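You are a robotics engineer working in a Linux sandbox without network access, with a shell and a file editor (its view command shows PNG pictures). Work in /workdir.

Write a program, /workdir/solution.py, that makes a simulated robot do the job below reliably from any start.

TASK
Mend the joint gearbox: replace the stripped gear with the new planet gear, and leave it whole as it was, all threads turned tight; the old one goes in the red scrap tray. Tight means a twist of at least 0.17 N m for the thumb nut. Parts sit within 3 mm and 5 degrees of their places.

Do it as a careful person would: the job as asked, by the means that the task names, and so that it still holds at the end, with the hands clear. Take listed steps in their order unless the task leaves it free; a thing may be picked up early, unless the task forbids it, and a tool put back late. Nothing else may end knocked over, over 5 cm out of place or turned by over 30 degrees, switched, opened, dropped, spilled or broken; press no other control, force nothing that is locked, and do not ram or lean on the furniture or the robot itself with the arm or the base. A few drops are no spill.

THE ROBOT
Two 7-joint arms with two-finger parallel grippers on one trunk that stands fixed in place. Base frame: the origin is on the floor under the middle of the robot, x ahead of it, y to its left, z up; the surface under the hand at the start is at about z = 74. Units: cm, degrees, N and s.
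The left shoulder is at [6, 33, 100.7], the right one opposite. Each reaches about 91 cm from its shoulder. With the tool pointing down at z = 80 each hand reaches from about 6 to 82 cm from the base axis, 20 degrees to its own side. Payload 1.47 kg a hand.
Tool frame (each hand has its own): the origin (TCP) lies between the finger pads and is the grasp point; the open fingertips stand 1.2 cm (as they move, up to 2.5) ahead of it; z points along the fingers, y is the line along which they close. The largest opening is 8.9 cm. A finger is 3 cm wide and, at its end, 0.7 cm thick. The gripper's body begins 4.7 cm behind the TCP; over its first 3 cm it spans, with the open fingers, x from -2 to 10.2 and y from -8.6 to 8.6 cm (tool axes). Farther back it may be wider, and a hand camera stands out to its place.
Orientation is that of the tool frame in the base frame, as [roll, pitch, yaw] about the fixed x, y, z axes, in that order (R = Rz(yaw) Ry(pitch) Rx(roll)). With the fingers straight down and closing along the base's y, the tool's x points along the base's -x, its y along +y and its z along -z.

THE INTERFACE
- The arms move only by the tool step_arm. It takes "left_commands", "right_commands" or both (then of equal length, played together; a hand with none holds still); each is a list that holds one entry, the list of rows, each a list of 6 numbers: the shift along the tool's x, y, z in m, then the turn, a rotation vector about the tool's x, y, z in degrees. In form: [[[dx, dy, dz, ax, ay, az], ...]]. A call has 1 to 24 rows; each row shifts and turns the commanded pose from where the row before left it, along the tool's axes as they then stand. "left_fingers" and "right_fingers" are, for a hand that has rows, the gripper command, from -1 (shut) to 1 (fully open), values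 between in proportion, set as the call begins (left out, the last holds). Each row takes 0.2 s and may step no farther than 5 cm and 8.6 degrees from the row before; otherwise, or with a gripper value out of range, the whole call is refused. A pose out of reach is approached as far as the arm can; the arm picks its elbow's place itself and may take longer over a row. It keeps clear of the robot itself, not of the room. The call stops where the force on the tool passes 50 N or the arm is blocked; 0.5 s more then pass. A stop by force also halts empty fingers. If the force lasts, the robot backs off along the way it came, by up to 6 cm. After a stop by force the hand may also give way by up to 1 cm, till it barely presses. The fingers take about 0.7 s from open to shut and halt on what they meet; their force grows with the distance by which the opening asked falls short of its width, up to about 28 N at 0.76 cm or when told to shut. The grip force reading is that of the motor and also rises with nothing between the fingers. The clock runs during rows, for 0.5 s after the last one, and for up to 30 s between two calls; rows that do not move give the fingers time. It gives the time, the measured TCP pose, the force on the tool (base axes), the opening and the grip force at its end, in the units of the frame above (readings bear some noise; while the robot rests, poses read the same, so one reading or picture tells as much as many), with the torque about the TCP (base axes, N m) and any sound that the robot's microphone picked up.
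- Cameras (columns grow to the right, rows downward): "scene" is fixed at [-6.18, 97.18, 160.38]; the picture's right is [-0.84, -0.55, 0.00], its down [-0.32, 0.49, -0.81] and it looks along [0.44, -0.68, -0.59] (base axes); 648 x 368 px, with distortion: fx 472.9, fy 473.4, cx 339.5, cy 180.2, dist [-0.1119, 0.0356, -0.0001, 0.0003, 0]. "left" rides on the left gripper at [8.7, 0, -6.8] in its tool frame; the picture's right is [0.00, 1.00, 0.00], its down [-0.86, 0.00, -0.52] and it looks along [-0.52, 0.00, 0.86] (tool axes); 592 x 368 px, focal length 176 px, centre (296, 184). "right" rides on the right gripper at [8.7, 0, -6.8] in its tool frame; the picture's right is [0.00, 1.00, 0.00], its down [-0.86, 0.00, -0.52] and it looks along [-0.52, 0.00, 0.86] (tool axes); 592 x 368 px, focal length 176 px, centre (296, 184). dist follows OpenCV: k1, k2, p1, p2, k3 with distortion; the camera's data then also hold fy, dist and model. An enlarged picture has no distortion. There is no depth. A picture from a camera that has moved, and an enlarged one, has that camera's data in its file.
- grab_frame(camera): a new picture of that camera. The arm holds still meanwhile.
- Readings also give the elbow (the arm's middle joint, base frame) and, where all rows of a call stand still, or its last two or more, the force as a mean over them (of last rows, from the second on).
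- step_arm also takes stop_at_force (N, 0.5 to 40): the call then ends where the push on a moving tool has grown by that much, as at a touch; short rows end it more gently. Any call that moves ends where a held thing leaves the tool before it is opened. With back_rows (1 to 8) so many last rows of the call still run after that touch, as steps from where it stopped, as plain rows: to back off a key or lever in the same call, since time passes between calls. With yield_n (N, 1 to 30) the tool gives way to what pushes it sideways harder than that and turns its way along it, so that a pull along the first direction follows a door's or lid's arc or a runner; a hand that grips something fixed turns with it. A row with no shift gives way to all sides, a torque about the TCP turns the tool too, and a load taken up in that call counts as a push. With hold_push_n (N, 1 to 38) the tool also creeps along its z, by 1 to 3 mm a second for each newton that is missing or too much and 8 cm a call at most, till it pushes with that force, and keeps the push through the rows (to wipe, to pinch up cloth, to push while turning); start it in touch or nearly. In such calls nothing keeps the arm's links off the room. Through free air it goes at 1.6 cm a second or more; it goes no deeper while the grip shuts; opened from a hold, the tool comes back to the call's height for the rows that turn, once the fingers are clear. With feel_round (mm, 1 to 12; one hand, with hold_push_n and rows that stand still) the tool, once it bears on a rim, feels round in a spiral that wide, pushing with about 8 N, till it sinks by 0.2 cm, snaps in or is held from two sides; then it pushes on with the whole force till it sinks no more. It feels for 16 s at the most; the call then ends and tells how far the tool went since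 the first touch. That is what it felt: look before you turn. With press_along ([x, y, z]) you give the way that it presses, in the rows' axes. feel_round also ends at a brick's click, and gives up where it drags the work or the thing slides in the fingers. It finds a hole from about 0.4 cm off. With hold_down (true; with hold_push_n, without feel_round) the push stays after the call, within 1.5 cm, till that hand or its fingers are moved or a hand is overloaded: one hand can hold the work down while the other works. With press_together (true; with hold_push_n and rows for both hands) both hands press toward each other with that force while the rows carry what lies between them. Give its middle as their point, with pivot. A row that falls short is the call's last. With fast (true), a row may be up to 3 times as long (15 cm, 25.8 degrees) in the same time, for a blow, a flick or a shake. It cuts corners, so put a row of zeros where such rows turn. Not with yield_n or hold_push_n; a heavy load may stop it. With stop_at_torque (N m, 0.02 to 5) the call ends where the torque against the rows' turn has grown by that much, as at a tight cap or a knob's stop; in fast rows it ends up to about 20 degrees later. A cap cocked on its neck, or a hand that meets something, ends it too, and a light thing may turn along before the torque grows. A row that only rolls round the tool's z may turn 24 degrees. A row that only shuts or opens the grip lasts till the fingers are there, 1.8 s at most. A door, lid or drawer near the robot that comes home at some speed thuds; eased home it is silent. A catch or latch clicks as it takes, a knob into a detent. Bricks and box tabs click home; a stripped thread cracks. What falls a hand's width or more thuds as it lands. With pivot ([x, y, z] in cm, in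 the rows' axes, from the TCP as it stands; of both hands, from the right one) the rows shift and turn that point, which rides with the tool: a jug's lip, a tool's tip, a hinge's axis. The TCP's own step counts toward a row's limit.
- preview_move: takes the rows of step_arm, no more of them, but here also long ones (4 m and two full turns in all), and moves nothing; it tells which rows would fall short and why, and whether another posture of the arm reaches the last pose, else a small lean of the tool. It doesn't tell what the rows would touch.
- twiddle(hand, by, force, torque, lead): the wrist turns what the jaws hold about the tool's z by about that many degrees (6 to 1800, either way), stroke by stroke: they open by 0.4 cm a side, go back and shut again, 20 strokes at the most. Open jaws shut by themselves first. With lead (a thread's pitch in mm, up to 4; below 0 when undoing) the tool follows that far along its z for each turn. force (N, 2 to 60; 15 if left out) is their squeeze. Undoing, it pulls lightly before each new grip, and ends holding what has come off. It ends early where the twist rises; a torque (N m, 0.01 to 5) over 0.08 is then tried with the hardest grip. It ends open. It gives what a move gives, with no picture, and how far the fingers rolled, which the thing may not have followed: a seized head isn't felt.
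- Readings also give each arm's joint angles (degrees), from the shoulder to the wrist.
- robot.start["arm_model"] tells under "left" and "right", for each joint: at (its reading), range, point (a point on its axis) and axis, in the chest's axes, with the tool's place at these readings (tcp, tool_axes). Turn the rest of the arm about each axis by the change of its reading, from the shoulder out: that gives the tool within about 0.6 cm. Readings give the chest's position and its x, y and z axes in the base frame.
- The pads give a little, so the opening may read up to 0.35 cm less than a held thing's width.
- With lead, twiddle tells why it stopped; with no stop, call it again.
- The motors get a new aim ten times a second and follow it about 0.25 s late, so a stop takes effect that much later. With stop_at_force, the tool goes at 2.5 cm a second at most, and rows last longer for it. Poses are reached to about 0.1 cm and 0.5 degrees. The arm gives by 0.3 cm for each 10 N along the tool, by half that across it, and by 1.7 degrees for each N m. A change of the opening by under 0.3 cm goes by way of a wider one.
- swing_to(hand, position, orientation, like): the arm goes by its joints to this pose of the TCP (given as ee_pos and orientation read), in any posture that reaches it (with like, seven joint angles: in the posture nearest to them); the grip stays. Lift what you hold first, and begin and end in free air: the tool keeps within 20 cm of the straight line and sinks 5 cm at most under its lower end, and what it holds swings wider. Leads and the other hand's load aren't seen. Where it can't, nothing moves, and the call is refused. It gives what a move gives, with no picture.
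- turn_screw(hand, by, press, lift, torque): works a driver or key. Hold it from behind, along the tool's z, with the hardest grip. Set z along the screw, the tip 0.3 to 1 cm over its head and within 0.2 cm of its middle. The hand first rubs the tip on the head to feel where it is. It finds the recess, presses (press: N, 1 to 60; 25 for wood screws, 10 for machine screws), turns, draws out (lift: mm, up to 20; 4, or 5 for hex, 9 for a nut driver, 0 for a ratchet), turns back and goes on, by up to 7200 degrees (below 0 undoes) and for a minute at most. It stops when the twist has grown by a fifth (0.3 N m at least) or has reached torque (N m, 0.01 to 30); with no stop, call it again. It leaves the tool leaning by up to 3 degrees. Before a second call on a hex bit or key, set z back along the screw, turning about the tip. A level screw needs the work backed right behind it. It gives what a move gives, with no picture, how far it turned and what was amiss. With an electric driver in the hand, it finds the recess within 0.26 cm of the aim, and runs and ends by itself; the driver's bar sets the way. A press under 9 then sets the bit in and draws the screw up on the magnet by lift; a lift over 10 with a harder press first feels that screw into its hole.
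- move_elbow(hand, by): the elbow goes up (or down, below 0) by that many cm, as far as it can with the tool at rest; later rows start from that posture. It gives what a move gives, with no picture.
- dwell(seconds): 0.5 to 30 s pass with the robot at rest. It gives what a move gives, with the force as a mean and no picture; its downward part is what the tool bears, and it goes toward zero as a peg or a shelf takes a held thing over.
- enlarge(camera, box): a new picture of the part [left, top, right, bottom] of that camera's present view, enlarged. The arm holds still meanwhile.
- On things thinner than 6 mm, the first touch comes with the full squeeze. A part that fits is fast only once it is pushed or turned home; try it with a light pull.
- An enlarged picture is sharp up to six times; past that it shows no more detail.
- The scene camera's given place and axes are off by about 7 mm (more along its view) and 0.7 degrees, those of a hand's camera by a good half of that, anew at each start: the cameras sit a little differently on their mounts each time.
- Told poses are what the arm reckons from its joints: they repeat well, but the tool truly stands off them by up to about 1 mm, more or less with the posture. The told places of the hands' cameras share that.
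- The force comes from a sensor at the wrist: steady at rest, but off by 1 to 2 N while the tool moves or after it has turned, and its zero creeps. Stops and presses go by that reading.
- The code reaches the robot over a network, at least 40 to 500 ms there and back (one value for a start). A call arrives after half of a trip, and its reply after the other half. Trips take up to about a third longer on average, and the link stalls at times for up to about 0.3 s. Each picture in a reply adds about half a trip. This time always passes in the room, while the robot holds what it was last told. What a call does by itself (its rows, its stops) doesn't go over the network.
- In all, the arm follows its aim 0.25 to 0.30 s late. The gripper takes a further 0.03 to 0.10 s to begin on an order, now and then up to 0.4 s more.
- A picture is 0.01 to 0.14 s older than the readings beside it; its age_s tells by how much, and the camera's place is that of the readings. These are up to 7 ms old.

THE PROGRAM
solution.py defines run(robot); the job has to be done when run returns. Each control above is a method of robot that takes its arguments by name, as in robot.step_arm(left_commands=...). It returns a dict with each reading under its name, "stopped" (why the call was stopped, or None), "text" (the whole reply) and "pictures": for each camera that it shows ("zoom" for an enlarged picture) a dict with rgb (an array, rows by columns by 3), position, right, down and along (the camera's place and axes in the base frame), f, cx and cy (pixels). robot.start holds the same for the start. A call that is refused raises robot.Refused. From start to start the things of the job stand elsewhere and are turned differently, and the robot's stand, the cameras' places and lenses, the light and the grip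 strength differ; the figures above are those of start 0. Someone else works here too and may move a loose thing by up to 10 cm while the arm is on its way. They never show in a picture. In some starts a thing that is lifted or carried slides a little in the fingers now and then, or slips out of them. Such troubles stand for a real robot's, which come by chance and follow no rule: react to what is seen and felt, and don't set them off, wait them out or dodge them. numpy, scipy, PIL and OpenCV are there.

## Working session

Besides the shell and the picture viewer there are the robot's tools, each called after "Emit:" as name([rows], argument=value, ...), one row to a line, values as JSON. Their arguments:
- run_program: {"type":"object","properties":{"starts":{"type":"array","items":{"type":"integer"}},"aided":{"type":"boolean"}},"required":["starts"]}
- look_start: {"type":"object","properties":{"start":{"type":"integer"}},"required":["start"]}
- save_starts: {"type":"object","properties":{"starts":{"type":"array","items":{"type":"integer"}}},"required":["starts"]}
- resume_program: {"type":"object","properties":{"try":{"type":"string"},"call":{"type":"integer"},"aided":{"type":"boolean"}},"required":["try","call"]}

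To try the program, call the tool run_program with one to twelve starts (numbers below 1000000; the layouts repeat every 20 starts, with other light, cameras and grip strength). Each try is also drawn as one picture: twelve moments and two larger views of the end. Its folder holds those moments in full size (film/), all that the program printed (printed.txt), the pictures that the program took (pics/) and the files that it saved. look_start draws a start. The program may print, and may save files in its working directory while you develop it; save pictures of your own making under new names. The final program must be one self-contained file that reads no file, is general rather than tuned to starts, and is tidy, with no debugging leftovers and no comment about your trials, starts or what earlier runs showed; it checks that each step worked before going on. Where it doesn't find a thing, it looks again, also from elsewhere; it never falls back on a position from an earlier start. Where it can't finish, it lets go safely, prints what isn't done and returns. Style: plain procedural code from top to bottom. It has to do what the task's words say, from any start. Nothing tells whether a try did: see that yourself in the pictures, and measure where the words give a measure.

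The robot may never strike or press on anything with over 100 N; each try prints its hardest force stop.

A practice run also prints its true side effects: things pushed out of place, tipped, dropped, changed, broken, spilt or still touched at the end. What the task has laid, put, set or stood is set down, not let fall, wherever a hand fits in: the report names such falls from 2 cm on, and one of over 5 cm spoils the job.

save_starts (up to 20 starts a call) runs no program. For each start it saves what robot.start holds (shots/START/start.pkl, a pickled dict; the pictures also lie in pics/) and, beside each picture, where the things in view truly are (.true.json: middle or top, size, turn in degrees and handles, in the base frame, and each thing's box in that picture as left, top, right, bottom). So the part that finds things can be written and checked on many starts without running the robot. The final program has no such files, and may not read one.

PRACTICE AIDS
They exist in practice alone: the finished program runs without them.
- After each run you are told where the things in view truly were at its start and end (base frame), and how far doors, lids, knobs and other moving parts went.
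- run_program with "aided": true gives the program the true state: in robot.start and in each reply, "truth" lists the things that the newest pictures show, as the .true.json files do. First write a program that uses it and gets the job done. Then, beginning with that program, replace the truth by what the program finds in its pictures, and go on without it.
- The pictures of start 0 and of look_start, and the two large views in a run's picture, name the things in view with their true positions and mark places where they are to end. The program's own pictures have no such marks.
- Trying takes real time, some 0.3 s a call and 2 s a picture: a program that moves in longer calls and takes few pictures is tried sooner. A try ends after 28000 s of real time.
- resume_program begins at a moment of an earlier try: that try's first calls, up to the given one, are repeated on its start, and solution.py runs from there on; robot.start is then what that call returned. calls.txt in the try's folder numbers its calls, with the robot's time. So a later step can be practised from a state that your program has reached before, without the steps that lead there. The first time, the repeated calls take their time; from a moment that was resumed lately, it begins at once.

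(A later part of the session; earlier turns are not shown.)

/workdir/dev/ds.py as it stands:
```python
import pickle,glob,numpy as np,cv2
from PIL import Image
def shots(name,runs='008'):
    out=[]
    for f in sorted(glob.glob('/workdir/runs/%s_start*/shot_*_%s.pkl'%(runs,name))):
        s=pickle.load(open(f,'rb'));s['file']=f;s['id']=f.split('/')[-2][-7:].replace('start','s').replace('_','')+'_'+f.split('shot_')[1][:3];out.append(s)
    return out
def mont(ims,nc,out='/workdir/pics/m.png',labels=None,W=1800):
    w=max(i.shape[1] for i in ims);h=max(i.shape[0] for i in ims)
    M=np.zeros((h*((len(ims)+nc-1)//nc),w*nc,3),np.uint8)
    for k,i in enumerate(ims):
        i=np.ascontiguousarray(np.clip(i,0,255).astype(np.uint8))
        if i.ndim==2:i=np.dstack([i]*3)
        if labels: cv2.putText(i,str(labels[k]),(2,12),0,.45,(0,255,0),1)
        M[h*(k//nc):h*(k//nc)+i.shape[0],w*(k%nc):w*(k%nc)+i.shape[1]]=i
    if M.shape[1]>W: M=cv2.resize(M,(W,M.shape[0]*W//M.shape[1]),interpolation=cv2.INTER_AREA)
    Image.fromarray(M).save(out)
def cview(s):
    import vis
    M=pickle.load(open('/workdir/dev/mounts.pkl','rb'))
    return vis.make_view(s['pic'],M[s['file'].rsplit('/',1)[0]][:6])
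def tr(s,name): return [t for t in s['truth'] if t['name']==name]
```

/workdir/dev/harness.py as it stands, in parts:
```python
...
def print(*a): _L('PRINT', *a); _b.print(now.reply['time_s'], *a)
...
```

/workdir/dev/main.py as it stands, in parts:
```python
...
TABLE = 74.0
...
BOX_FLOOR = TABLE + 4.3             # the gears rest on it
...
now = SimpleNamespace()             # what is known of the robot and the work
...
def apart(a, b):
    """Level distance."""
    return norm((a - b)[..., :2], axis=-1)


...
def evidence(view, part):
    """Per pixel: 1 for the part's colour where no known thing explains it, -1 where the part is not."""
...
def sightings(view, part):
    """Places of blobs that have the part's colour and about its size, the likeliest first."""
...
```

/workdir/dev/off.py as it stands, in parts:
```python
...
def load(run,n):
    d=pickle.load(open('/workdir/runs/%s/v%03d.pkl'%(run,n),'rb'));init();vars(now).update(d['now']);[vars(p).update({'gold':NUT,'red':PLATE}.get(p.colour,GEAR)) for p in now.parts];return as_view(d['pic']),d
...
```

```bash
cd /workdir/dev && sed -n 900,1347p main.py
```

```text
def search_views():
    """The table from high up, then the gearbox from near, then the table from elsewhere."""
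    views = lookouts()
    yield next(views)
    yield locate_box()
    yield from views


def find(part):
    """Find a loose part and note its pose. True if it stands free."""
    part.mounted = False
    if part.pos is not None and apart(part.pos, now.box) > 9:
        use_hand_for(part.pos)
        if stands_near(part, part.pos):
            return stands_free(part)
    for view in search_views():
        for place in sightings(view, part):
            use_hand_for(place)
            if stands_near(part, place):
                return stands_free(part)
            if lies_near(part, place):
                return tilt(part.rot) < 20 and stands_near(part, part.pos) and stands_free(part)
    raise Trouble(f"the {part.name} is not to be found")


def over_seat(part):
    """How high the part sits over its seat in the gearbox; None if it is not on there."""
    seat = seat_of(part)
    rot = roomiest(upright_grasps(part, seat), part)[1]
    travel(in_reach(at_height(seat, CLEAR + 3)), rot, OPEN)
    view = close_view(seat + 1.5 * UP, part.radius + 1.5)
    pose = match_part(view, part, seat + np.outer(np.arange(-0.2, 2, 0.05), UP), [now.box_yaw], part.shown + 0.05)
    part.mounted = pose is not None and apart(pose[0], seat) < 0.3
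    if part.mounted:
        part.pos, part.rot = at_height(seat, height_on_plumb(view, part, pose[0], seat)), pose[1]
    return part.pos[2] - seat[2] if part.mounted else None


# ----------------------------------------------------------- handling parts

def righting_lean(grip_rot, leans=LEANS):
    """The lean of the tool that brings a part, so held, nearest to upright."""
    return min(leans, key=lambda lean: max(tilt(down(0, lean) @ grip_rot), 12) + abs(lean) / 4)


def holds(points, radius):
    """Where the pads can close on opposite walls of a part, given as points along the tool's axes.

    Yields the TCP's place, the width between the pads and a cost for a shallow, skew or one-sided hold.
    """
    for aside, depth in product(radius * np.linspace(-0.75, 0.75, 5), np.arange(0.4, 3.3, 0.12)):
        tips = points[:, 2].min() + depth
        between = points[(abs(points[:, 0] - aside) < 1.5) & (points[:, 2] < tips)]
        if len(between) < 20:
            continue
        low, high = between[:, 1].min(), between[:, 1].max()
        one, other = (between[abs(between[:, 1] - y) < 0.03][:, ::2] for y in (low, high))
        contacts = np.array([one.mean(0), other.mean(0)])
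        bite, off_middle = tips - contacts[:, 1].max(), abs(contacts[:, 0] - aside).max()
        if bite > 0.15 and 1.3 < high - low < OPEN - 1:
            skew = cdist(one, other).min() / (high - low)
            cost = 0.07 / min(bite, 0.8) ** 2 + 3 * skew + 0.3 * off_middle ** 2 + max(abs(aside) - 1, 0) / 3
            yield (aside, (low + high) / 2, tips - 2.5), high - low, cost


def grasps(part):
    """Ways to take a part that lies anyhow; cheaper where it can then be stood up."""
    drums = np.vstack(part.solid).reshape(-1, 2, FACETS, 3) - part.height / 2 * UP
    walls = np.linspace(drums[:, 0], drums[:, 1], 10).reshape(-1, 3) @ part.rot.T
    middle, options = middle_of(part), []
    hemmed_in = apart(middle, now.box) < 9
    for yaw, lean in product(bearing(part.rot[:, 2]) + np.arange(0, 360, 15), (-35, -20, 0, 25, 55)):
        rot = down(yaw, lean)
        askew = tilt(down(0, righting_lean(rot.T @ part.rot)) @ rot.T @ part.rot)
        whim = 0.3 * now.random.random()                # a second try is not the same as the first
        extra = max(askew, 15) / (300 if hemmed_in else 30) + abs(lean) / 200 + whim
        for place, width, cost in holds(walls @ rot, part.radius):
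            pos = middle + rot @ place
            if pos[2] - hang(rot) > ground_at(middle) + 0.1:
                options += [(pos, rot, width + gap, cost + extra - gap / 2) for gap in (0.6, 1.1)]
    return options


def close_on(part):
    play([STILL], width=0)
    if reading("gripper_width") < 1.1:
        raise Trouble(f"the fingers did not close on the {part.name}")


def note_held(part):
    pos, rot = tool_pose()
    now.held, now.grip, part.mounted = part, ((part.pos - pos) @ rot, rot.T @ part.rot), False
    now.tried.clear()


def reach_for(part, pos, rot, width):
    now.tried.append((pos, rot))
    travel(pos, rot, width)
    if move(pos, rot, 0.4, stop_at_force=6) and tool_pose()[0][2] > pos[2] + 0.3:
        raise Trouble(f"the fingers met something on their way to the {part.name}")


def pick(part):
    plain = part.mounted or stands_free(part)
    grasp = roomiest(upright_grasps(part, part.pos) if plain else grasps(part), part)
    if not plain and now.plate.mounted and apart(part.pos, now.box) < 9 and crowding(*grasp, obstacles(part)) > 2:
        raise Buried(f"the keeper plate bars the way to the {part.name}")
    reach_for(part, *grasp)
    close_on(part)
    note_held(part)


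def setting_poses(spots, lean):
    """Tool poses that rest the held part on one of the spots."""
    middle, width = now.grip[0] + now.grip[1][:, 2] * now.held.height / 2, reading("gripper_width") + 1.4
    return [(at_height(spot - rot @ middle, spot[2] + hang(rot)), rot, width, cost)
            for spot, cost in spots for rot in (down(tool_yaw() + by, lean) for by in range(0, 360, 20))]


def release():
    now.held = None
    play([STILL], width=reading("gripper_width") + 1.2)
    rise()


def set_down(leans=LEANS):
    """Stand the held part on a free place of the table, as upright as the grip allows."""
    rise()
    pos, rot, _ = roomiest(setting_poses(free_spots(now.held), righting_lean(now.grip[1], leans)), now.held)
    travel(pos, rot)
    lower(pos, rot, 3.0, 3)
    release()


def measure_grip(standing=False):
    """See how the upright part sits in the fingers: while it still stands, or else how far it has slid down."""
    part = now.held
    view = close_view(middle_of(part), part.radius + 1.3)
    places = grid(part.pos, 0.42, 0.06) if standing else part.pos + np.outer(np.arange(-1.2, 0.8, 0.05), UP)
    pose = match_part(view, part, places, [bearing(part.rot[:, 0])], part.shown)
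    if pose is None or abs(reading("gripper_width") - part.width) > 0.2:
        raise Trouble(f"the {part.name} does not sit straight in the fingers")
    seen, part.rot = pose
    part.pos = seen if standing else at_height(part.pos, height_on_plumb(view, part, seen, part.pos))
    note_held(part)


def fetch(part):
    """Take a loose part upright; first stand it up, or bring it nearer, if need be."""
    for _ in range(TRIES):
        if find(part):
            hand = now.hand
            use_hand_for(part.pos, seat_of(part))
            if stretch_to(now.hand, (part.pos, seat_of(part))) < REACH:
                if hand == now.hand or stands_near(part, part.pos):
                    break
                continue
        use_hand_for(part.pos)
        pick(part)
        set_down()
    else:
        raise Trouble(f"the {part.name} does not stay upright")
    pick(part)
    measure_grip(standing=True)


def let_go():
    """Leave the hand empty and clear of the work; what it holds is set down."""
    if now.held:
        set_down(leans=[0])
    else:
        release()


# ----------------------------------------------------------------- threads

def comes_off():
    """Pull lightly at the gripped nut, and go back if its thread still holds it."""
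    slack = reading("wrist_force")[2]
    for pulls in range(1, 4):
        play([[0, 0, -0.17, 0, 0, 0], STILL])
        if abs(reading("wrist_force")[2] - slack) > 1.5:
            play([[0, 0, 0.17 * pulls, 0, 0, 0]])
            return False
    return True


def unscrew(nut, height):
    """Turn the nut off its stud; ends holding it."""
    pos = at_height(seat_of(nut), nut.pos[2] + nut.grip - 0.05)
    reach_for(nut, pos, down(wrist_for(pos, 0) - STROKE / 2), nut.width + 1)
    for _ in range(14):
        close_on(nut)
        roll(-STROKE, along_thread=True)
        height += PITCH * STROKE / 360
        if height > THREAD - 0.05 and comes_off():
            nut.pos = tool_pose()[0] - nut.grip * UP
            return note_held(nut)
        roll(STROKE, width=nut.width + 1)
    raise Trouble(f"the {nut.name} does not come off")


def screw_on(nut):
    """Run the held nut, which touches its stud, most of the way down the thread."""
    now.held = None
    for _ in range(int(THREAD / PITCH * 360 / STROKE)):
        if roll(STROKE, along_thread=True, stop_at_torque=0.2):
            break
        roll(-STROKE, width=nut.width + 1)
        close_on(nut)


def tighten(nut):
    """Turn the nut till it takes the torque, and then on till the fingers slip."""
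    for torque in TORQUES:
        now.reply = now.robot.twiddle(hand=now.hand, by=540, force=15, torque=torque, lead=10 * PITCH)
        if "rose to the torque" in now.reply["text"]:
            break
    else:
        raise Trouble(f"the {nut.name} does not get tight")
    roll(-wrist_angle() - 60)
    close_on(nut)
    roll(120)


# ------------------------------------------------------------------- steps

def get_ready():
    """Find the gearbox, calibrate a hand on it and see which gear is the stripped one."""
    switch_to("right")
    survey()
    use_hand_for(*(now.box + STUDS), *(now.box - STUDS))
    for part in (*now.nuts, now.plate):
        part.pos, part.mounted = seat_of(part), True
    view = locate_box()
    face = np.vstack([circle(radius, 1.2, 36)[:, :3] for radius in (1.3, 1.5, 1.7, 1.9)])
    brown = [share(view, "brown", now.box + CARRIER * heading(stud_yaw(k)) + face) for k in range(3)]
    if max(brown) < 0.1 + 1.5 * sorted(brown)[1]:
        raise Trouble("the stripped gear cannot be told from the others")
    now.old.stud = now.new.stud = int(np.argmax(brown))
    now.old.pos, now.old.mounted = seat_of(now.old), True


def take(part):
    """Take hold of a part, on its seat or wherever else it lies."""
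    if apart(part.pos, seat_of(part)) < 3:
        use_hand_for(seat_of(part))
        locate_box()
        height = over_seat(part)
        if height is not None:
            return unscrew(part, height) if part.period is None else pick(part)
    find(part)
    pick(part)


def take_off(part):
    """Take a nut or the plate off the gearbox and set it on the table."""
    survey()
    if apart(part.pos, now.box) < 12 or not find(part):
        take(part)
        set_down()
        find(part)
    if apart(part.pos, now.box) < 9 + part.radius:
        raise Trouble(f"the {part.name} is still on the gearbox")


def view_tray():
    """Look down on the tray, wherever it now is."""
    for _ in range(2):
        view = look_from_above(now.tray, 26, 13)
        if spot_tray(view):
            return view
        survey()
    raise Trouble("the scrap tray is not to be made out")


def lies_in_tray(gear):
    use_hand_for(now.tray)
    return any(in_tray(place) for place in sightings(view_tray(), gear))


def scrap(gear):
    """Lay the stripped gear in the scrap tray, unless it is there."""
    survey()
    if now.scrapped and any(in_tray(place) for place in sightings(close_view(now.tray, 12), gear)):
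        return
    while min(stretch_to(hand, (gear.pos, now.tray)) for hand in SHOULDER) > REACH and gear.mounted:
        take_off(gear)
    use_hand_for(gear.pos, now.tray)
    take(gear)
    view_tray()
    pos, rot, _ = roomiest(setting_poses([(now.tray, 0)], 0), gear)
    travel(pos, rot)
    if lower(pos, rot, 1.5, 3) > 1.3:
        raise Trouble(f"the {gear.name} met something on its way into the tray")
    release()
    now.scrapped = lies_in_tray(gear)
    if not now.scrapped:
        raise Trouble(f"the {gear.name} is not in the tray")


def meshing_yaw(view, gear):
    """The yaw at which the gear's teeth fall into the gaps of the ring."""
    angles = np.arange(0, 360, 0.5)
    teeth = now.box + 1.14 * UP + np.array([6.25, 6.35, 6.45])[:, None, None] * heading(angles)
    blue = np.nan_to_num(sample(view, teeth) @ BLUENESS).mean(0)
    gap = np.angle(-(blue * np.exp(1j * np.radians(RING_TEETH * angles))).sum(), deg=True) / RING_TEETH
    return stud_yaw(gear.stud) + wrap(gap - stud_yaw(gear.stud), 360 / RING_TEETH) * RING_TEETH / GEAR_TEETH


def seating_pose(part, yaw):
    """The tool pose that has the held part on its seat, turned to yaw."""
    rot = down(yaw - bearing(down(0) @ now.grip[1][:, 0]))
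    return seat_of(part) - rot @ now.grip[0], rot


def bring_over_seat(part):
    """Fetch the part and line it up over its seat. Returns the tool pose that seats it."""
    fetch(part)
    for _ in range(3):
        view = locate_box()
        if part is now.new:
            yaws = meshing_yaw(view, part) + np.arange(0, 360, part.period)
            rot = roomiest([(*seating_pose(part, yaw), part.width + 1.6, 0) for yaw in yaws], part)[1]
            yaw = bearing(rot @ now.grip[1][:, 0])
        elif part is now.plate:
            yaw = now.box_yaw
        else:
            yaw = bearing(part.rot[:, 0]) + wrist_for(seat_of(part), tool_yaw()) + STROKE / 2
        travel(*seating_pose(part, yaw))
        if box_in_place():
            measure_grip()
            pos, rot = seating_pose(part, yaw)
            move(at_height(pos, tool_pose()[0][2] - 0.4), rot)
            return pos, rot
    raise Trouble("the gearbox does not stay in place")


def height_left(part):
    """How far over its seat the held part is; the camera tells if it slid in the fingers."""
    with suppress(Trouble):
        measure_grip()
    return part.pos[2] - seat_of(part)[2]


def push_home(part, pos, rot):
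    """Lower the gear or the plate onto its seat, working it in where it catches."""
    if not move(pos + (4.5 - part.seat) * UP, rot, 0.3, stop_at_force=6):
        move(pos - 0.4 * UP, rot, 0.2, stop_at_force=6)
    for _ in range(3):
        height = height_left(part)
        if height < SEATED:
            return
        if not box_in_place():
            break
        if part is now.new and height < 1.4:
            play([[0, 0, 0, 0, 0, a] for a in (3, 3, -3, -3, -3, -3, -3, -3, 3, 3, 3, 3, 3, 3, 3, 3, -4, -4, -4)],
                 hold_push_n=6)
        else:
            play([STILL] * 3, hold_push_n=8, feel_round=3)
    if height_left(part) > SEATED:
        raise Trouble(f"the {part.name} does not go down onto its seat")


def put_on(part):
    """Seat the new gear, the plate or a nut; a nut is turned tight."""
    survey()
    height = None
    if part.pos is not None and apart(part.pos, seat_of(part)) < 3:
        locate_box()
        height = over_seat(part)
    if height is not None and height > SEATED:
        take_off(part)
    if not part.mounted:
        pos, rot = bring_over_seat(part)
        if part.period:
            push_home(part, pos, rot)
        elif abs(lower(pos + THREAD * UP, rot, 0.6, 4)) < 0.45 or abs(height_left(part) - THREAD) < 0.3:
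            screw_on(part)
        else:
            raise Trouble(f"the {part.name} did not meet its stud")
    elif part.period is None:
        reach_for(part, part.pos + part.grip * UP, down(tool_yaw()), part.width + 1)
    if part.period is None:
        tighten(part)
    release()
    part.pos, part.mounted = seat_of(part), True
    locate_box()
    check_seated(part)


def check_seated(part):
    height = over_seat(part)
    if height is None or height > SEATED:
        raise Trouble(f"the {part.name} is not on its seat")


def plan():
    """The job's steps as text, function and part. Each first looks whether it is done already."""
    covers = sorted((*now.nuts, now.plate), key=lambda part: not part.mounted)
    return ([(f"take off the {part.name}", take_off, part) for part in covers]
            + [("lay the stripped gear in the scrap tray", scrap, now.old)]
            + [(f"put on the {part.name}", put_on, part) for part in (now.new, now.plate, *now.nuts)]
            + [("see that the stripped gear is still in the tray", scrap, now.old)])


def attempt(text, step, *args):
    """Try a step, each time with an empty hand, till it works. Returns the last trouble if it does not."""
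    for _ in range(TRIES):
        try:
            let_go()
            return step(*args)
        except (Trouble, now.robot.Refused) as trouble:
            print(f"Trying to {text}: {trouble}.")
            last = trouble
        if isinstance(last, Buried):
            break
    return last


def mend():
    """Do the job. Returns what is left undone."""
    if attempt("find the gearbox", get_ready):
        return ["find the gearbox, and all of the repair"]
    steps, restarts = plan(), 0
    while steps:
        trouble = attempt(*steps[0])
        if trouble is None:
            steps.pop(0)
        elif isinstance(trouble, Buried) and restarts < 3:
            steps, restarts = plan(), restarts + 1
        else:
            break
    return [text for text, _, _ in steps]


def run(robot):
    nuts = [new_part(f"{which} thumb nut", NUT, "gold", k) for k, which in enumerate(("first", "second", "third"))]
    plate = new_part("keeper plate", PLATE, "red", None)
    old, new = new_part("stripped gear", GEAR, "brown", None), new_part("new gear", GEAR, "cream", None)
    vars(now).update(
        robot=robot, reply=robot.start, hand="right", held=None, tried=[], mount={}, scrapped=False,
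        balance={hand: np.ones(3, np.float32) for hand in SHOULDER}, random=np.random.default_rng(0),
        map=grid(np.array([50, -5, TABLE]), 45, 0.5), box=None, box_yaw=0.0, tray=None,
        nuts=nuts, plate=plate, old=old, new=new, parts=[old, new, plate, *nuts])
    undone = mend()
    attempt("take the hand away", lambda: go_high(REST[now.hand]))
    print("Not done: " + "; ".join(undone) if undone else "The gearbox is mended.")
```

```bash
cd /workdir/dev && cat droptest.py; cat harness.py; cat rep.py; cat lg.sh; cat off.py
```

```text
def _drop(part, rng, where):
    fetch(part); rise()
    pos, rot = tool_pose()
    if where == 'box':
        p = now.box + rng.uniform(1.5, 7.5) * heading(rng.uniform(0, 360))
        travel(p, down(tool_yaw(), rng.uniform(0, 25)))
    else:
        r = down(tool_yaw() + rng.uniform(-40, 40), rng.choice([-25, 35, 45]))
        travel(pos, r)
        move(at_height(pos, TABLE + hang(r) + rng.uniform(4, 8)), r, 0.4, stop_at_force=6)
    now.held = None
    play([STILL] * 4, width=OPEN)
    _L('DROP', part.name, where)
def _odd(part, rng):
    """Lay the part over: take it leaning one way, set it down leaning the other."""
    find(part)
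    yaw = bearing(SHOULDER[now.hand] - part.pos) + rng.uniform(-30, 30)
    if tilt(part.rot) < 25:
        r = down(yaw, -25); p = part.pos + (part.height - 0.4) * UP - 2.1 * r[:, 2]
        reach_for(part, p, r, part.width + 1.2); close_on(part); note_held(part); rise()
        pos, rot, _ = roomiest(setting_poses(free_spots(part), 50), part)
        travel(pos, rot); lower(pos, rot, 3, 3); now.held = None; play([STILL] * 4, width=OPEN); rise()
    _L('DROP', part.name, 'odd')
def _flip(part, rng):
    find(part)
    r = roomiest([(part.pos + (part.height - 0.4) * UP - 2.1 * down(y, -25)[:, 2], down(y, -25), part.width + 1.2, 0) for y in range(0, 360, 20)], part)
    reach_for(part, *r); close_on(part); note_held(part); rise()
    pos, rot, _ = roomiest(setting_poses(free_spots(part), 70), part)
    travel(pos, rot); move(pos + 2.5 * UP, rot, 0.4, stop_at_force=6); now.held = None; play([STILL] * 4, width=OPEN); rise()
    _L('DROP', part.name, 'flip')
def _tight(nut, loosen=0):
    pos = nut.pos + nut.grip * UP
    reach_for(nut, pos, down(wrist_for(pos, 0) + 100), nut.width + 1)
    _L('TIGHT'); close_view(nut.pos, 3)
    if loosen:
        close_on(nut); roll(-loosen); play([STILL], width=3.4); close_view(nut.pos, 3)
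    for tq in (0.08, 0.12, 0.16, 0.19, 0.22, 0.25):
        close_on(nut); _L('TORQUE', tq)
        play([[0, 0, 0, 0, 0, 1.5]] * 24, stop_at_torque=tq)
        play([STILL], width=3.4); close_view(nut.pos, 3)
    roll(-150); close_on(nut); roll(120); play([STILL], width=3.4); close_view(nut.pos, 3)
    _L('TIGHTEND'); release()
def _near(part, rng, where):
    fetch(part); rise()
    if where == 'side': a = now.box_yaw + 90 * rng.integers(4) + rng.uniform(-15, 15); p = now.box + (8.6 + part.radius) * heading(a)
    if where == 'corner': a = now.box_yaw + 90 * rng.integers(4) + rng.uniform(22, 68); p = now.box + rng.uniform(9.7, 11) * heading(a)
    if where == 'intray': p = now.tray + now.tray_rot @ np.r_[(now.tray_half - part.radius - 0.2) * rng.choice([-1, 1], 2), 0]
    if where == 'bytray':
        c = [now.tray + now.tray_rot @ np.r_[(now.tray_half + part.radius + 0.5) * s, 0] for s in ([1, 0], [-1, 0], [0, 1], [0, -1])]
        p = min((x for x in c if apart(x, now.box) > 11), key=lambda x: x[0] + x[1])
    if where == 'bygear': find_ = now.new.pos; p = find_ + 3.9 * heading(bearing(find_ - now.box) + 90)
    r = down(tool_yaw()); travel(p, r)
    move(at_height(p, {'side': 76.5, 'corner': 76.5, 'bygear': 75.3}.get(where, 76.8) + hang(r)), r, 0.4, stop_at_force=5)
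    now.held = None; play([STILL] * 3, width=part.width + 0.5); rise(); _L('DROP', part.name, where)
def _recover(part):
    survey(); fetch(part); _L('RECOVERED', part.name); print('recovered', part.name); release()
def plan0(): pass
_plan = plan
def plan():
    if _D.get('planned'): return [s for s in _plan() if s[1].__name__ == 'take_off'] + [('recover', _recover, now.nuts[0])]
    _D['planned'] = 1
    rng = np.random.default_rng(_START); kind = _KIND[_START]; P = _plan()
    def dr(part, where): return [('drop', (lambda p: _odd(p, rng)) if where == 'odd' else (lambda p: _flip(p, rng)) if where == 'flip' else (lambda p: _drop(p, rng, where)), part), ('recover', _recover, part)]
    n = now.nuts[0]
    if kind == 'near': return P[:1] + [('f', lambda p: [find(p), None][1], now.new)] + sum(([('drop', lambda p, w=w: _near(p, rng, w), n), ('recover', _recover, n)] for w in ('side', 'corner', 'intray', 'bytray', 'bygear', 'side', 'corner')), [])
    if kind == 'nut': return P[:1] + dr(n, 'odd') + dr(n, 'flip') + dr(n, 'box') + dr(n, 'flip')
    if kind == 'gear': return dr(now.new, 'odd') + dr(now.new, 'flip')
    if kind == 'tight': return [('t', _tight, now.nuts[1])] + P[:1] + [('on', put_on, n), ('t', _tight, n), ('t', lambda p: _tight(p, 60), n)]
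    if kind == 'plate': return P[:4] + dr(now.plate, 'flip') + dr(now.plate, 'box') * 3
    if kind == 'box': return P[:5] + dr(n, 'box') * 2 + dr(now.plate, 'box') * 3 + dr(now.new, 'box') * 2
_KIND = {41: 'nut', 43: 'nut', 44: 'nut', 45: 'nut', 55: 'nut', 47: 'gear', 48: 'gear', 49: 'box', 50: 'box', 53: 'box', 57: 'box', 58: 'box'}
_KIND.update({61: 'tight', 62: 'tight', 63: 'tight', 50: 'plate', 53: 'plate'})
_KIND.update({s: 'near' for s in (100, 102, 104, 107, 108, 114)})
if _START not in _KIND: plan = _plan


# ======================= development harness (not part of the final program)
import builtins as _b, pickle as _pk, time as _tm, traceback as _tb, os as _os, functools as _ft
np.set_printoptions(precision=2, suppress=True, linewidth=200)
_log = open('log.txt', 'a'); _D = dict(n=0, pics=0, depth=0, truth=None, stack=[])
def _L(*a): _b.print(*a, file=_log, flush=True)
def print(*a): _L('PRINT', *a); _b.print(now.reply['time_s'], *a)
def _s(x):
    if isinstance(x, SimpleNamespace): return x.name
    if isinstance(x, dict): return 'view'
    if isinstance(x, np.ndarray) and x.shape == (3, 3): return 'R(y%.1f t%.1f)' % (bearing(x[:, 0]), tilt(x))
    if isinstance(x, np.ndarray): return str(x) if x.size < 9 else 'A'
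    if isinstance(x, (tuple, list)): return '(' + ','.join(_s(y) for y in x) + ')' if len(x) < 7 else 'L'
    if isinstance(x, float): return '%.2f' % x
    return str(x)[:20]
def _trace(name):
    f = globals()[name]
    @_ft.wraps(f)
    def g(*a, **k):
        _D['stack'].append((name, a))
        if name in _BIG: _L('>' * len(_D['stack']), name, *[_s(x) for x in a], 't', now.reply['time_s'], 'call', _D['n'])
        try: r = f(*a, **k)
        finally: _D['stack'].pop()
        P = [x for x in a if isinstance(x, SimpleNamespace)] or ([now.held] if name == 'measure_grip' else [])
        _L('<' * (len(_D['stack']) + 1), name, _s(r), *[(_s(p.pos) + _s(p.rot) + str(p.rot[:, 2])) for p in P if name in _BIG + ['measure_grip']],
           *([now.box, round(now.box_yaw, 2)] if name in ('locate_box', 'survey') else [now.mount] if name == 'calibrate' else [now.grip[0]] if name == 'measure_grip' else []))
        return r
    globals()[name] = g
_BIG = 'get_ready take_off scrap put_on find stands_near lies_near over_seat pick set_down fetch unscrew screw_on tighten push_home let_go calibrate switch_to'.split()
for _n in _BIG + 'survey locate_box box_in_place search fit shows_colour sightings measure_grip lower meshing_yaw height_left roomiest spot_tray'.split(): _trace(_n)
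class _Proxy:
    def __init__(s, r): s.r = r; s.start = r.start; s.Refused = r.Refused
    def __getattr__(s, name):
        def call(**k):
            if name == 'step_arm': k = _inject(s.r, k)
            _D['n'] += 1
            h = now.hand
            try: r = getattr(s.r, name)(**k)
            except s.Refused as e:
                _L('  REFUSED', name, e); raise
            if r.get('pictures'):
                _D['pics'] += 1
                _pk.dump(dict(pic=list(r['pictures'].values())[0], truth=r.get('truth'), stack=[x[0] for x in _D['stack']], now={a: b for a, b in vars(now).items() if a not in ('robot', 'camera', 'map') and (a != 'reply' or _D['n'] > 1)}), open('v%03d.pkl' % _D['pics'], 'wb'))
                _L('  PIC', _D['pics'], 'call', _D['n'], *[(t['name'][:5], t['centre'], t['yaw'], t['tilt']) for t in r.get('truth') or [] if t['name'] in ('thumb nut', 'joint motor', 'planet gear', 'stripped gear', 'keeper plate', 'scrap tray')])
            elif h + '_ee_pos' in r:
                _L('  M', _D['n'], r['time_s'], h[0], name[:4], r[h + '_ee_pos'], r[h + '_orientation'], 'F', r[h + '_wrist_force'], 'Mz', r[h + '_moment'][2], 'w', r[h + '_gripper_width'], 'j', *[round(r[h + '_joint angles'][i]) for i in (0, 1, 2, 6)], 'e', r[h + '_elbow'][2],
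                   *[l[:170] for l in r['text'].split('\n') if not l.startswith(('left_', 'right_', 'chest', 'time_s')) and 'joints allow' not in l])
            return r
        return call
def _inject(r, k): return k
def _after(r): pass
_START = int(_os.getcwd().split('start')[-1]) if 'start' in _os.getcwd() else -1
_run = run
def run(robot):
    t = _tm.process_time()
    try:
        _run(_Proxy(robot)); _after(now.robot)
    except Exception:
        _L(_tb.format_exc()); raise
    _L('END cpu', _tm.process_time() - t, 'calls', _D['n'], 'pics', _D['pics'], _os.getcwd())
def rep(a,b,f='/workdir/dev/main.py'):
    s=open(f).read();assert s.count(a)==1,(s.count(a),a);open(f,'w').write(s.replace(a,b))
def fn(name,text,f='/workdir/dev/main.py'):
    import re
    s=open(f).read();m=re.search(r'^def %s\(.*?(?=^\n\n(def |# ---)|\Z)'%name,s,re.S|re.M);assert m,name
    open(f,'w').write(s[:m.start()]+(text.strip('\n')+'\n'+s[m.end():] if text else s[m.end()+2:]))
#!/bin/bash
# usage: lg.sh run 'from' 'to' [names regex]
python3 - "$@" <<'PY'
import sys,re
run,a,b=sys.argv[1:4]; keep=sys.argv[4] if len(sys.argv)>4 else 'zzz'
on=False
for l in open('/workdir/runs/%s/log.txt'%run):
    if not on and re.search(a,l): on=True
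    elif on and re.search(b,l): print(l[:150].rstrip()); break
    if on:
        if 'PIC' in l: l=' '.join(l.split()[:4])+' '+' '.join(x for x in re.findall(r"\('[^)]*\)",l) if re.search(keep,x))
        if 'roomiest' in l or 'shows_colour True' in l or 'spot_tray True' in l: continue
        l=re.sub(r' j .* e [0-9.]*','',l).replace('; the commanded pose now lies on the row\'s line, as far along as the tool got','').replace('the force on the tool changed by as much as was asked','touch').replace(',','').replace("'",'').replace('<','').replace('  ',' ')
        print(l[:230].rstrip())
PY
from ds import *
import main
from main import *
np.set_printoptions(precision=2,suppress=True,linewidth=170)
def init():
    nuts = [new_part(f"{which} thumb nut", NUT, "gold", k) for k, which in enumerate(("first", "second", "third"))]
    plate = new_part("keeper plate", PLATE, "red", None)
    old, new = new_part("stripped gear", GEAR, "brown", None), new_part("new gear", GEAR, "cream", None)
    vars(now).update(hand='right', held=None, mount={},balance={hand: np.ones(3, np.float32) for hand in SHOULDER}, random=np.random.default_rng(0),
        map=grid(np.array([50, -5, TABLE]), 45, 0.5), box=None, box_yaw=0.0, tray=None,nuts=nuts, plate=plate, old=old, new=new, parts=[old, new, plate, *nuts])
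def bal(s):
    colours = sample(as_view(s['pic']), grid(at_height(LOOKOUTS[0], TABLE), 18, 0.5)).reshape(-1, 3)
    colours = colours[colours.min(1) > 50]
    now.balance['right'] = now.balance['right'] * np.median(colours.mean(1, keepdims=True) / colours, 0)
def load(run,n):
    d=pickle.load(open('/workdir/runs/%s/v%03d.pkl'%(run,n),'rb'));init();vars(now).update(d['now']);[vars(p).update({'gold':NUT,'red':PLATE}.get(p.colour,GEAR)) for p in now.parts];return as_view(d['pic']),d
def draw(view,model,pos,rot,im=None,col=(0,255,0),k=1):
    if im is None: im=cv2.resize(np.clip(view['image'],0,255).astype(np.uint8),None,fx=k,fy=k,interpolation=cv2.INTER_CUBIC)
    pts=visible_edges(view,model,pos,rot)[0] if model.shape[1]>3 else model
    for u in project(view,pos+pts@rot.T): cv2.circle(im,tuple(int(x) for x in np.round(((u+.5)*k-.5)*16)),12,col,-1,cv2.LINE_AA,4)
    return im
```

```bash
cd /workdir/dev && cat > t9.py <<'E'
from off import *
for run,ns in (('020_start102',(29,30,31,36)),('020_start107',(66,67,68,69,70,71,72))):
  for n in ns:
    try: v,d=load(run,n)
    except Exception as e: print(e); continue
    nut=now.nuts[0]
    T=[t for t in d['truth'] if t['name']=='thumb nut']
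    print(run,n,d['stack'][-3:],'f',round(v['f']),v['eye'],[ (t['centre'],t['tilt']) for t in T if apart(np.array(t['centre']),now.box)>6], 'box',now.box,'tray',now.tray)
    print('   ',sightings(v,nut))
E
python3 t9.py
```

```text
020_start102 29 ['fetch', 'find'] f 176 [ 29.57  -6.04 119.8 ] [([46.6, 13.9, 75.2], 90)] box [44.69  2.3  78.3 ] tray [46.25 20.5  74.4 ]
    [array([ 39.38, -32.01,  75.  ])]
020_start102 30 ['fetch', 'find', 'stands_near'] f 1019 [ 33.25 -26.04  93.87] [([46.6, 13.9, 75.2], 90)] box [44.69  2.3  78.3 ] tray [46.25 20.5  74.4 ]
    [array([ 39.35, -32.9 ,  75.  ])]
020_start102 31 ['fetch', 'find', 'lies_near'] f 794 [ 42.67 -20.49  95.34] [([46.6, 13.9, 75.2], 90)] box [44.69  2.3  78.3 ] tray [46.25 20.5  74.4 ]
    [array([ 39.45, -33.  ,  75.  ])]
020_start102 36 ['fetch', 'find'] f 176 [ 23.65   7.99 114.75] [([46.6, 13.9, 75.2], 90)] box [44.7  2.3 78.3] tray [46.25 20.5  74.4 ]
    [array([ 39.35, -32.04,  75.  ])]
020_start107 66 ['fetch', 'find', 'calibrate'] f 488 [ 45.4  -11.54 104.95] [([49.4, 13.8, 75.5], 60)] box [ 36.76 -10.05  78.3 ] tray [46.12 10.   74.4 ]
    []
020_start107 67 ['fetch', 'find', 'calibrate'] f 336 [38.31 -2.47 96.03] [([49.4, 13.8, 75.5], 60)] box [ 36.76 -10.05  78.3 ] tray [46.12 10.   74.4 ]
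    []
020_start107 68 ['fetch', 'find', 'stands_near'] f 1010 [56.75 19.63 93.84] [([49.4, 13.8, 75.5], 60)] box [36.72 -9.97 78.3 ] tray [46.12 10.   74.4 ]
    [array([48.9 , 13.64, 75.  ])]
020_start107 69 ['fetch', 'find'] f 176 [ 29.1   -5.99 119.68] [([49.4, 13.8, 75.5], 60)] box [36.72 -9.97 78.3 ] tray [46.12 10.   74.4 ]
    [array([ 39.35, -42.13,  75.  ])]
020_start107 70 ['fetch', 'find', 'switch_to'] f 176 [ 28.83  -5.56 120.63] [([49.4, 13.8, 75.5], 60)] box [36.72 -9.97 78.3 ] tray [46.12 10.   74.4 ]
    [array([ 39.41, -42.49,  75.  ])]
020_start107 71 ['fetch', 'find', 'stands_near'] f 1072 [ 32.99 -35.3   94.69] [([49.4, 13.8, 75.5], 60)] box [36.72 -9.97 78.3 ] tray [46.12 10.   74.4 ]
    [array([ 39.28, -42.99,  75.  ])]
020_start107 72 ['fetch', 'find', 'lies_near'] f 838 [ 45.79 -31.1   96.2 ] [([49.4, 13.8, 75.5], 60)] box [36.72 -9.97 78.3 ] tray [46.12 10.   74.4 ]
    [array([ 39.42, -42.68,  75.  ])]
```

```bash
cd /workdir/dev && cat > t9.py <<'E'
from off import *
def dbg(view, part):
    blobs = cv2.morphologyEx((evidence(view, part) > 0).astype(np.uint8), cv2.MORPH_OPEN, np.ones((3, 3)))
    _, _, stats, centres = cv2.connectedComponentsWithStats(blobs)
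    for pixels, centre in zip(stats[1:, cv2.CC_STAT_AREA], centres[1:]):
        ray = view["axes"] @ [*(centre - view["centre"]) / view["f"], 1]
        high, low = ((z + 1 - view["eye"][2]) / min(ray[2], -0.01) for z in (BOX_FLOOR + 1, TABLE))
        on_box = apart(view["eye"] + high * ray, now.box) < 8.5
        depth = high if on_box else low
        place, grain = view["eye"] + depth * ray, depth / view["f"]
        size = pixels * grain ** 2 / norm(ray) / part.area
        around = now.bare[now.table & (abs(apart(now.map, place) - part.radius - 2) < 1)]
        print('     ',pixels,place,on_box,apart(view["eye"] + high * ray, now.box).round(1),round(size,2),round(grain,2),around.mean().round(2) if around.size else None,apart(place, now.box).round(1))
for run,ns in (('020_start102',(29,35,36)),('020_start107',(69,))):
  for n in ns:
    v,d=load(run,n)
    print(run,n,d['stack'][-3:])
    dbg(v,now.nuts[0])
E
python3 t9.py 2>&1 | grep -v Warn
```

```text
020_start102 29 ['fetch', 'find']
      65 [ 39.33 -63.12  75.  ] False 59.0 0.52 0.25 None 65.6
      43 [ 39.38 -32.01  75.  ] False 31.9 0.48 0.25 0.85 34.7
      52 [46.85 14.19 75.  ] False 9.5 0.76 0.27 0.22 12.1
      1297 [ 55.73 -52.31  75.  ] False 49.8 18.79 0.3 0.0 55.7
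      319 [ 89.78 -77.44  75.  ] False 80.8 7.47 0.4 None 91.6
      68 [100.11   3.02  75.  ] False 47.1 2.45 0.43 None 55.4
      388 [105.3  -90.51  75.  ] False 97.6 10.73 0.44 None 110.8
      29 [120.93  -2.27  75.  ] False 65.6 1.29 0.49 None 76.4
      1121 [ 156.83 -146.78   75.  ] False 164.2 47.14 0.59 None 186.5
      8 [ 135.82 -164.5    75.  ] False 167.6 0.24 0.53 None 190.1
      88 [ 140.6  -163.28   75.  ] False 168.7 2.84 0.55 None 191.3
      39 [ 144.57 -156.25   75.  ] False 165.1 1.36 0.56 None 187.4
020_start102 35 ['fetch', 'find', 'locate_box']
      1485 [46.82 14.35 75.  ] False 9.7 1.02 0.06 0.22 12.2
020_start102 36 ['fetch', 'find']
      67 [ 39.35 -32.04  75.  ] False 29.9 0.63 0.24 0.85 34.8
      68 [ 39.34 -62.61  75.  ] False 56.0 0.46 0.24 None 65.1
      35 [46.89 14.42 75.  ] False 11.3 0.53 0.26 0.22 12.3
      1438 [ 56.79 -55.26  75.  ] False 49.7 17.35 0.29 None 58.8
      9 [87.87  6.01 75.  ] False 34.8 0.26 0.38 0.0 43.3
      361 [ 97.24 -90.39  75.  ] False 90.3 7.72 0.41 None 106.5
      82 [110.32  -6.38  75.  ] False 54.5 3.01 0.45 None 66.2
      440 [ 118.81 -112.42   75.  ] False 116.2 11.82 0.48 None 136.6
      158 [ 160.51 -169.3    75.  ] False 177.2 5.93 0.6 None 207.0
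      55 [ 192.92 -196.71   75.  ] False 212.8 2.73 0.7 None 248.1
020_start107 69 ['fetch', 'find']
      62 [ 39.4  -73.17  75.  ] False 55.2 0.46 0.25 None 63.3
      44 [ 39.35 -42.13  75.  ] False 27.9 0.45 0.25 0.84 32.3
      9 [49.65 13.92 75.  ] False 24.0 0.14 0.28 0.0 27.2
      1260 [ 55.96 -64.02  75.  ] False 49.8 16.6 0.3 None 57.4
      12 [ 88.71 -85.8   75.  ] False 80.1 0.26 0.39 None 91.9
      142 [ 90.18 -92.24  75.  ] False 85.6 3.06 0.4 None 98.1
      9 [ 92.17 -99.64  75.  ] False 92.0 0.19 0.4 None 105.4
      368 [ 105.96 -108.03   75.  ] False 104.9 9.39 0.45 None 120.0
      57 [104.69 -12.24  75.  ] False 59.0 2.16 0.44 None 68.0
      1011 [ 159.43 -173.9    75.  ] False 179.6 40.03 0.6 None 204.8
      15 [127.42 -20.38  75.  ] False 79.5 0.7 0.51 None 91.3
      6 [ 185.04 -207.14   75.  ] False 216.5 0.28 0.68 None 246.7
```

```bash
cd /workdir/dev && grep -n "M 13[0-9] \|M 14[0-9] \|M 15[0-6] \|lies_near\|pick" ../runs/020_start104/log.txt | sed -n 1,70p | cut -c1-190
```

```text
174:>> pick first thumb nut t 154.5 call 84
180:<< pick None [50.53 -1.54 74.  ]R(y0.0 t0.0)[0. 0. 1.]
220:>>> lies_near first thumb nut [29.42 -6.2  75.  ] t 194.7 call 105
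229:<<< lies_near True [29.71 -6.13 75.8 ]R(y0.0 t180.0)[ 0. -0. -1.]
231:>> pick first thumb nut t 202.8 call 113
237:<< pick None [29.71 -6.13 75.8 ]R(y0.0 t180.0)[ 0. -0. -1.]
263:  M 130 271.8 r step [41.22, 8.05, 86.94] [-179.9, -0.1, -179.8] F [0.2, 0.4, -0.3] Mz 0.02 w 8.83 j 26 22 26 -123 e 126.19
268:>>> lies_near first thumb nut [41.24  8.09 75.  ] t 271.8 call 131
269:  M 132 273.5 r step [43.45, 18.04, 88.65] [-179.9, -0.2, 179.1] F [0.3, 0.2, -0.4] Mz 0.01 w 8.83 j 36 39 25 -116 e 120.6
271:  M 134 275.1 r step [46.2, 7.97, 88.55] [-180.0, 0.3, 179.2] F [0.5, 0.2, -0.5] Mz 0.0 w 8.83 j 24 26 26 -125 e 124.78
273:  M 136 276.7 r step [43.18, -1.91, 88.63] [-179.8, 0.0, 179.6] F [0.6, 0.1, -0.3] Mz 0.0 w 8.83 j 14 9 27 -136 e 128.81
275:  M 138 278.2 r step [37.27, 8.18, 88.69] [179.8, -0.3, 179.7] F [0.3, 0.2, -0.3] Mz -0.01 w 8.83 j 23 16 31 -120 e 127.59
277:<<< lies_near True [41.48  8.41 75.8 ]R(y0.0 t180.0)[ 0. -0. -1.]
279:>> pick first thumb nut t 278.2 call 139
281:  M 140 289.0 r step [40.49, 8.02, 87.1] [166.1, -49.5, 47.7] F [-0.1, 0.1, 0.0] Mz -0.02 w 3.35 j 42 9 9 124 e 128.89
282:  M 141 290.2 r step [40.83, 8.02, 87.04] [179.8, -55.1, 30.1] F [-0.2, 0.0, -0.2] Mz 0.0 w 3.35 j 41 9 11 143 e 128.79
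283:  M 142 295.6 r step [40.78, 7.94, 77.68] [179.7, -55.1, 30.1] F [-0.1, 0.0, 0.3] Mz 0.0 w 3.35 j 45 24 10 157 e 125.49
284:  M 143 297.0 r step [40.81, 8.01, 76.63] [179.9, -55.3, 30.0] F [0.6, -0.5, 2.5] Mz 0.01 w 3.35 j 44 25 10 158 e 124.91
285:  M 144 298.2 r step [40.7, 8.03, 76.68] [-179.9, -55.5, 29.8] F [-0.1, -0.1, 3.6] Mz 0.04 w 2.35 j 44 25 10 159 e 124.98
286:<< pick None [41.48  8.41 75.8 ]R(y0.0 t180.0)[ 0. -0. -1.]
288:  M 145 303.6 r step [40.85, 8.03, 87.12] [179.9, -55.3, 29.9] F [0.1, 0.2, -0.3] Mz -0.02 w 2.35 j 43 9 10 144 e 128.8
290:  M 146 308.2 r step [41.45, 10.35, 87.39] [-179.7, 35.0, 89.7] F [0.5, -0.4, -0.3] Mz -0.05 w 2.35 j 50 53 18 -24 e 114.5
291:  M 147 313.9 r step [41.48, 10.3, 77.72] [179.5, 35.1, 89.8] F [-0.1, 0.2, -0.2] Mz 0.01 w 2.35 j 49 58 17 -21 e 111.8
292:  M 148 314.9 r step [41.51, 10.29, 77.28] [179.5, 35.2, 89.7] F [-0.1, -0.1, -0.4] Mz 0.0 w 2.35 j 49 59 17 -21 e 111.48
293:  M 149 316.5 r step [41.52, 10.29, 76.95] [179.5, 35.2, 89.7] F [0.1, 0.1, 0.6] Mz -0.02 w 2.35 j 49 59 17 -21 e 111.39 stopped in row 5 (right hand): the force on the tool changed by a
295:  M 150 317.5 r step [41.52, 10.28, 76.95] [179.5, 35.2, 89.7] F [0.2, 0.3, 0.2] Mz -0.02 w 3.56 j 49 59 17 -21 e 111.39
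296:  M 151 322.5 r step [41.48, 10.15, 87.31] [179.5, 35.2, 89.7] F [0.0, 0.0, -0.2] Mz 0.0 w 3.56 j 50 52 17 -24 e 114.99
301:  M 152 324.4 r step [41.57, 9.35, 87.11] [-179.9, -0.1, 90.1] F [-0.2, 0.4, -0.3] Mz 0.0 w 8.88 j 26 24 27 -32 e 125.61
306:  M 154 326.2 r step [41.52, 9.41, 102.02] [-179.9, -0.1, 90.2] F [0.0, 0.3, -0.3] Mz 0.0 w 8.88 j 26 17 29 -35 e 127.5
307:  M 155 329.2 r swin [37.97, -6.02, 113.01] [-179.8, -0.1, -180.0] F [0.0, 0.7, -0.3] Mz -0.01 w 8.88 j 14 -11 23 -144 e 130.4
317:>>> lies_near first thumb nut [41.3   6.17 75.  ] t 331.8 call 158
326:<<< lies_near True [41.51  6.45 75.8 ]R(y0.0 t180.0)[ 0. -0. -1.]
328:>> pick first thumb nut t 338.2 call 166
335:<< pick None [41.51  6.45 75.8 ]R(y0.0 t180.0)[ 0. -0. -1.]
366:>>> lies_near first thumb nut [41.57  4.96 75.  ] t 390.3 call 185
375:<<< lies_near True [41.79  5.22 75.8 ]R(y0.0 t180.0)[ 0. -0. -1.]
377:>> pick first thumb nut t 396.6 call 193
384:<< pick None [41.79  5.22 75.8 ]R(y0.0 t180.0)[ 0. -0. -1.]
415:>>> lies_near first thumb nut [41.6   3.58 75.  ] t 448.8 call 212
424:<<< lies_near True [41.8   3.78 75.8 ]R(y0.0 t180.0)[ 0. -0. -1.]
426:>> pick first thumb nut t 455.2 call 220
433:<< pick None [41.8   3.78 75.8 ]R(y0.0 t180.0)[ 0. -0. -1.]
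464:>>> lies_near first thumb nut [42.17  2.47 75.  ] t 507.6 call 239
473:<<< lies_near True [42.38  2.69 75.8 ]R(y0.0 t180.0)[ 0. -0. -1.]
475:>> pick first thumb nut t 514.1 call 247
482:<< pick None [42.38  2.69 75.8 ]R(y0.0 t180.0)[ 0. -0. -1.]
513:>>> lies_near first thumb nut [42.73 -0.18 75.  ] t 566.7 call 266
522:<<< lies_near True [43.12 -0.07 75.8 ]R(y0.0 t180.0)[ 0. -0. -1.]
524:>> pick first thumb nut t 573.5 call 274
530:<< pick None [43.12 -0.07 75.8 ]R(y0.0 t180.0)[ 0. -0. -1.]
552:>> pick first thumb nut t 617.1 call 287
558:<< pick None [43.26  5.41 74.  ]R(y0.0 t0.0)[0. 0. 1.]
582:>> pick first thumb nut t 634.3 call 297
588:<< pick None [43.18  5.54 74.  ]R(y0.0 t0.0)[0. 0. 1.]
628:>>> lies_near first thumb nut [ 43.49 -26.87  75.  ] t 678.6 call 318
637:<<< lies_near True [ 43.71 -26.96  75.8 ]R(y0.0 t180.0)[ 0. -0. -1.]
639:>> pick first thumb nut t 686.2 call 326
646:<< pick None [ 43.71 -26.96  75.8 ]R(y0.0 t180.0)[ 0. -0. -1.]
677:>>> lies_near first thumb nut [40.25  1.57 75.  ] t 755.5 call 345
686:<<< lies_near True [40.58  1.59 75.8 ]R(y0.0 t180.0)[ 0. -0. -1.]
688:>> pick first thumb nut t 761.9 call 353
695:<< pick None [40.58  1.59 75.8 ]R(y0.0 t180.0)[ 0. -0. -1.]
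726:>>> lies_near first thumb nut [45.17  1.81 75.  ] t 815.7 call 372
735:<<< lies_near True [44.76  2.63 74.71]R(y-131.6 t62.8)[ 0.48 -0.75  0.46]
737:>> pick first thumb nut t 822.1 call 380
744:<< pick None [44.76  2.63 74.71]R(y-131.6 t62.8)[ 0.48 -0.75  0.46]
766:>> pick first thumb nut t 866.5 call 394
772:<< pick None [44.65  7.56 74.  ]R(y0.0 t0.0)[0. 0. 1.]
796:>> pick first thumb nut t 883.7 call 404
802:<< pick None [44.7   7.43 74.  ]R(y0.0 t0.0)[0. 0. 1.]
```

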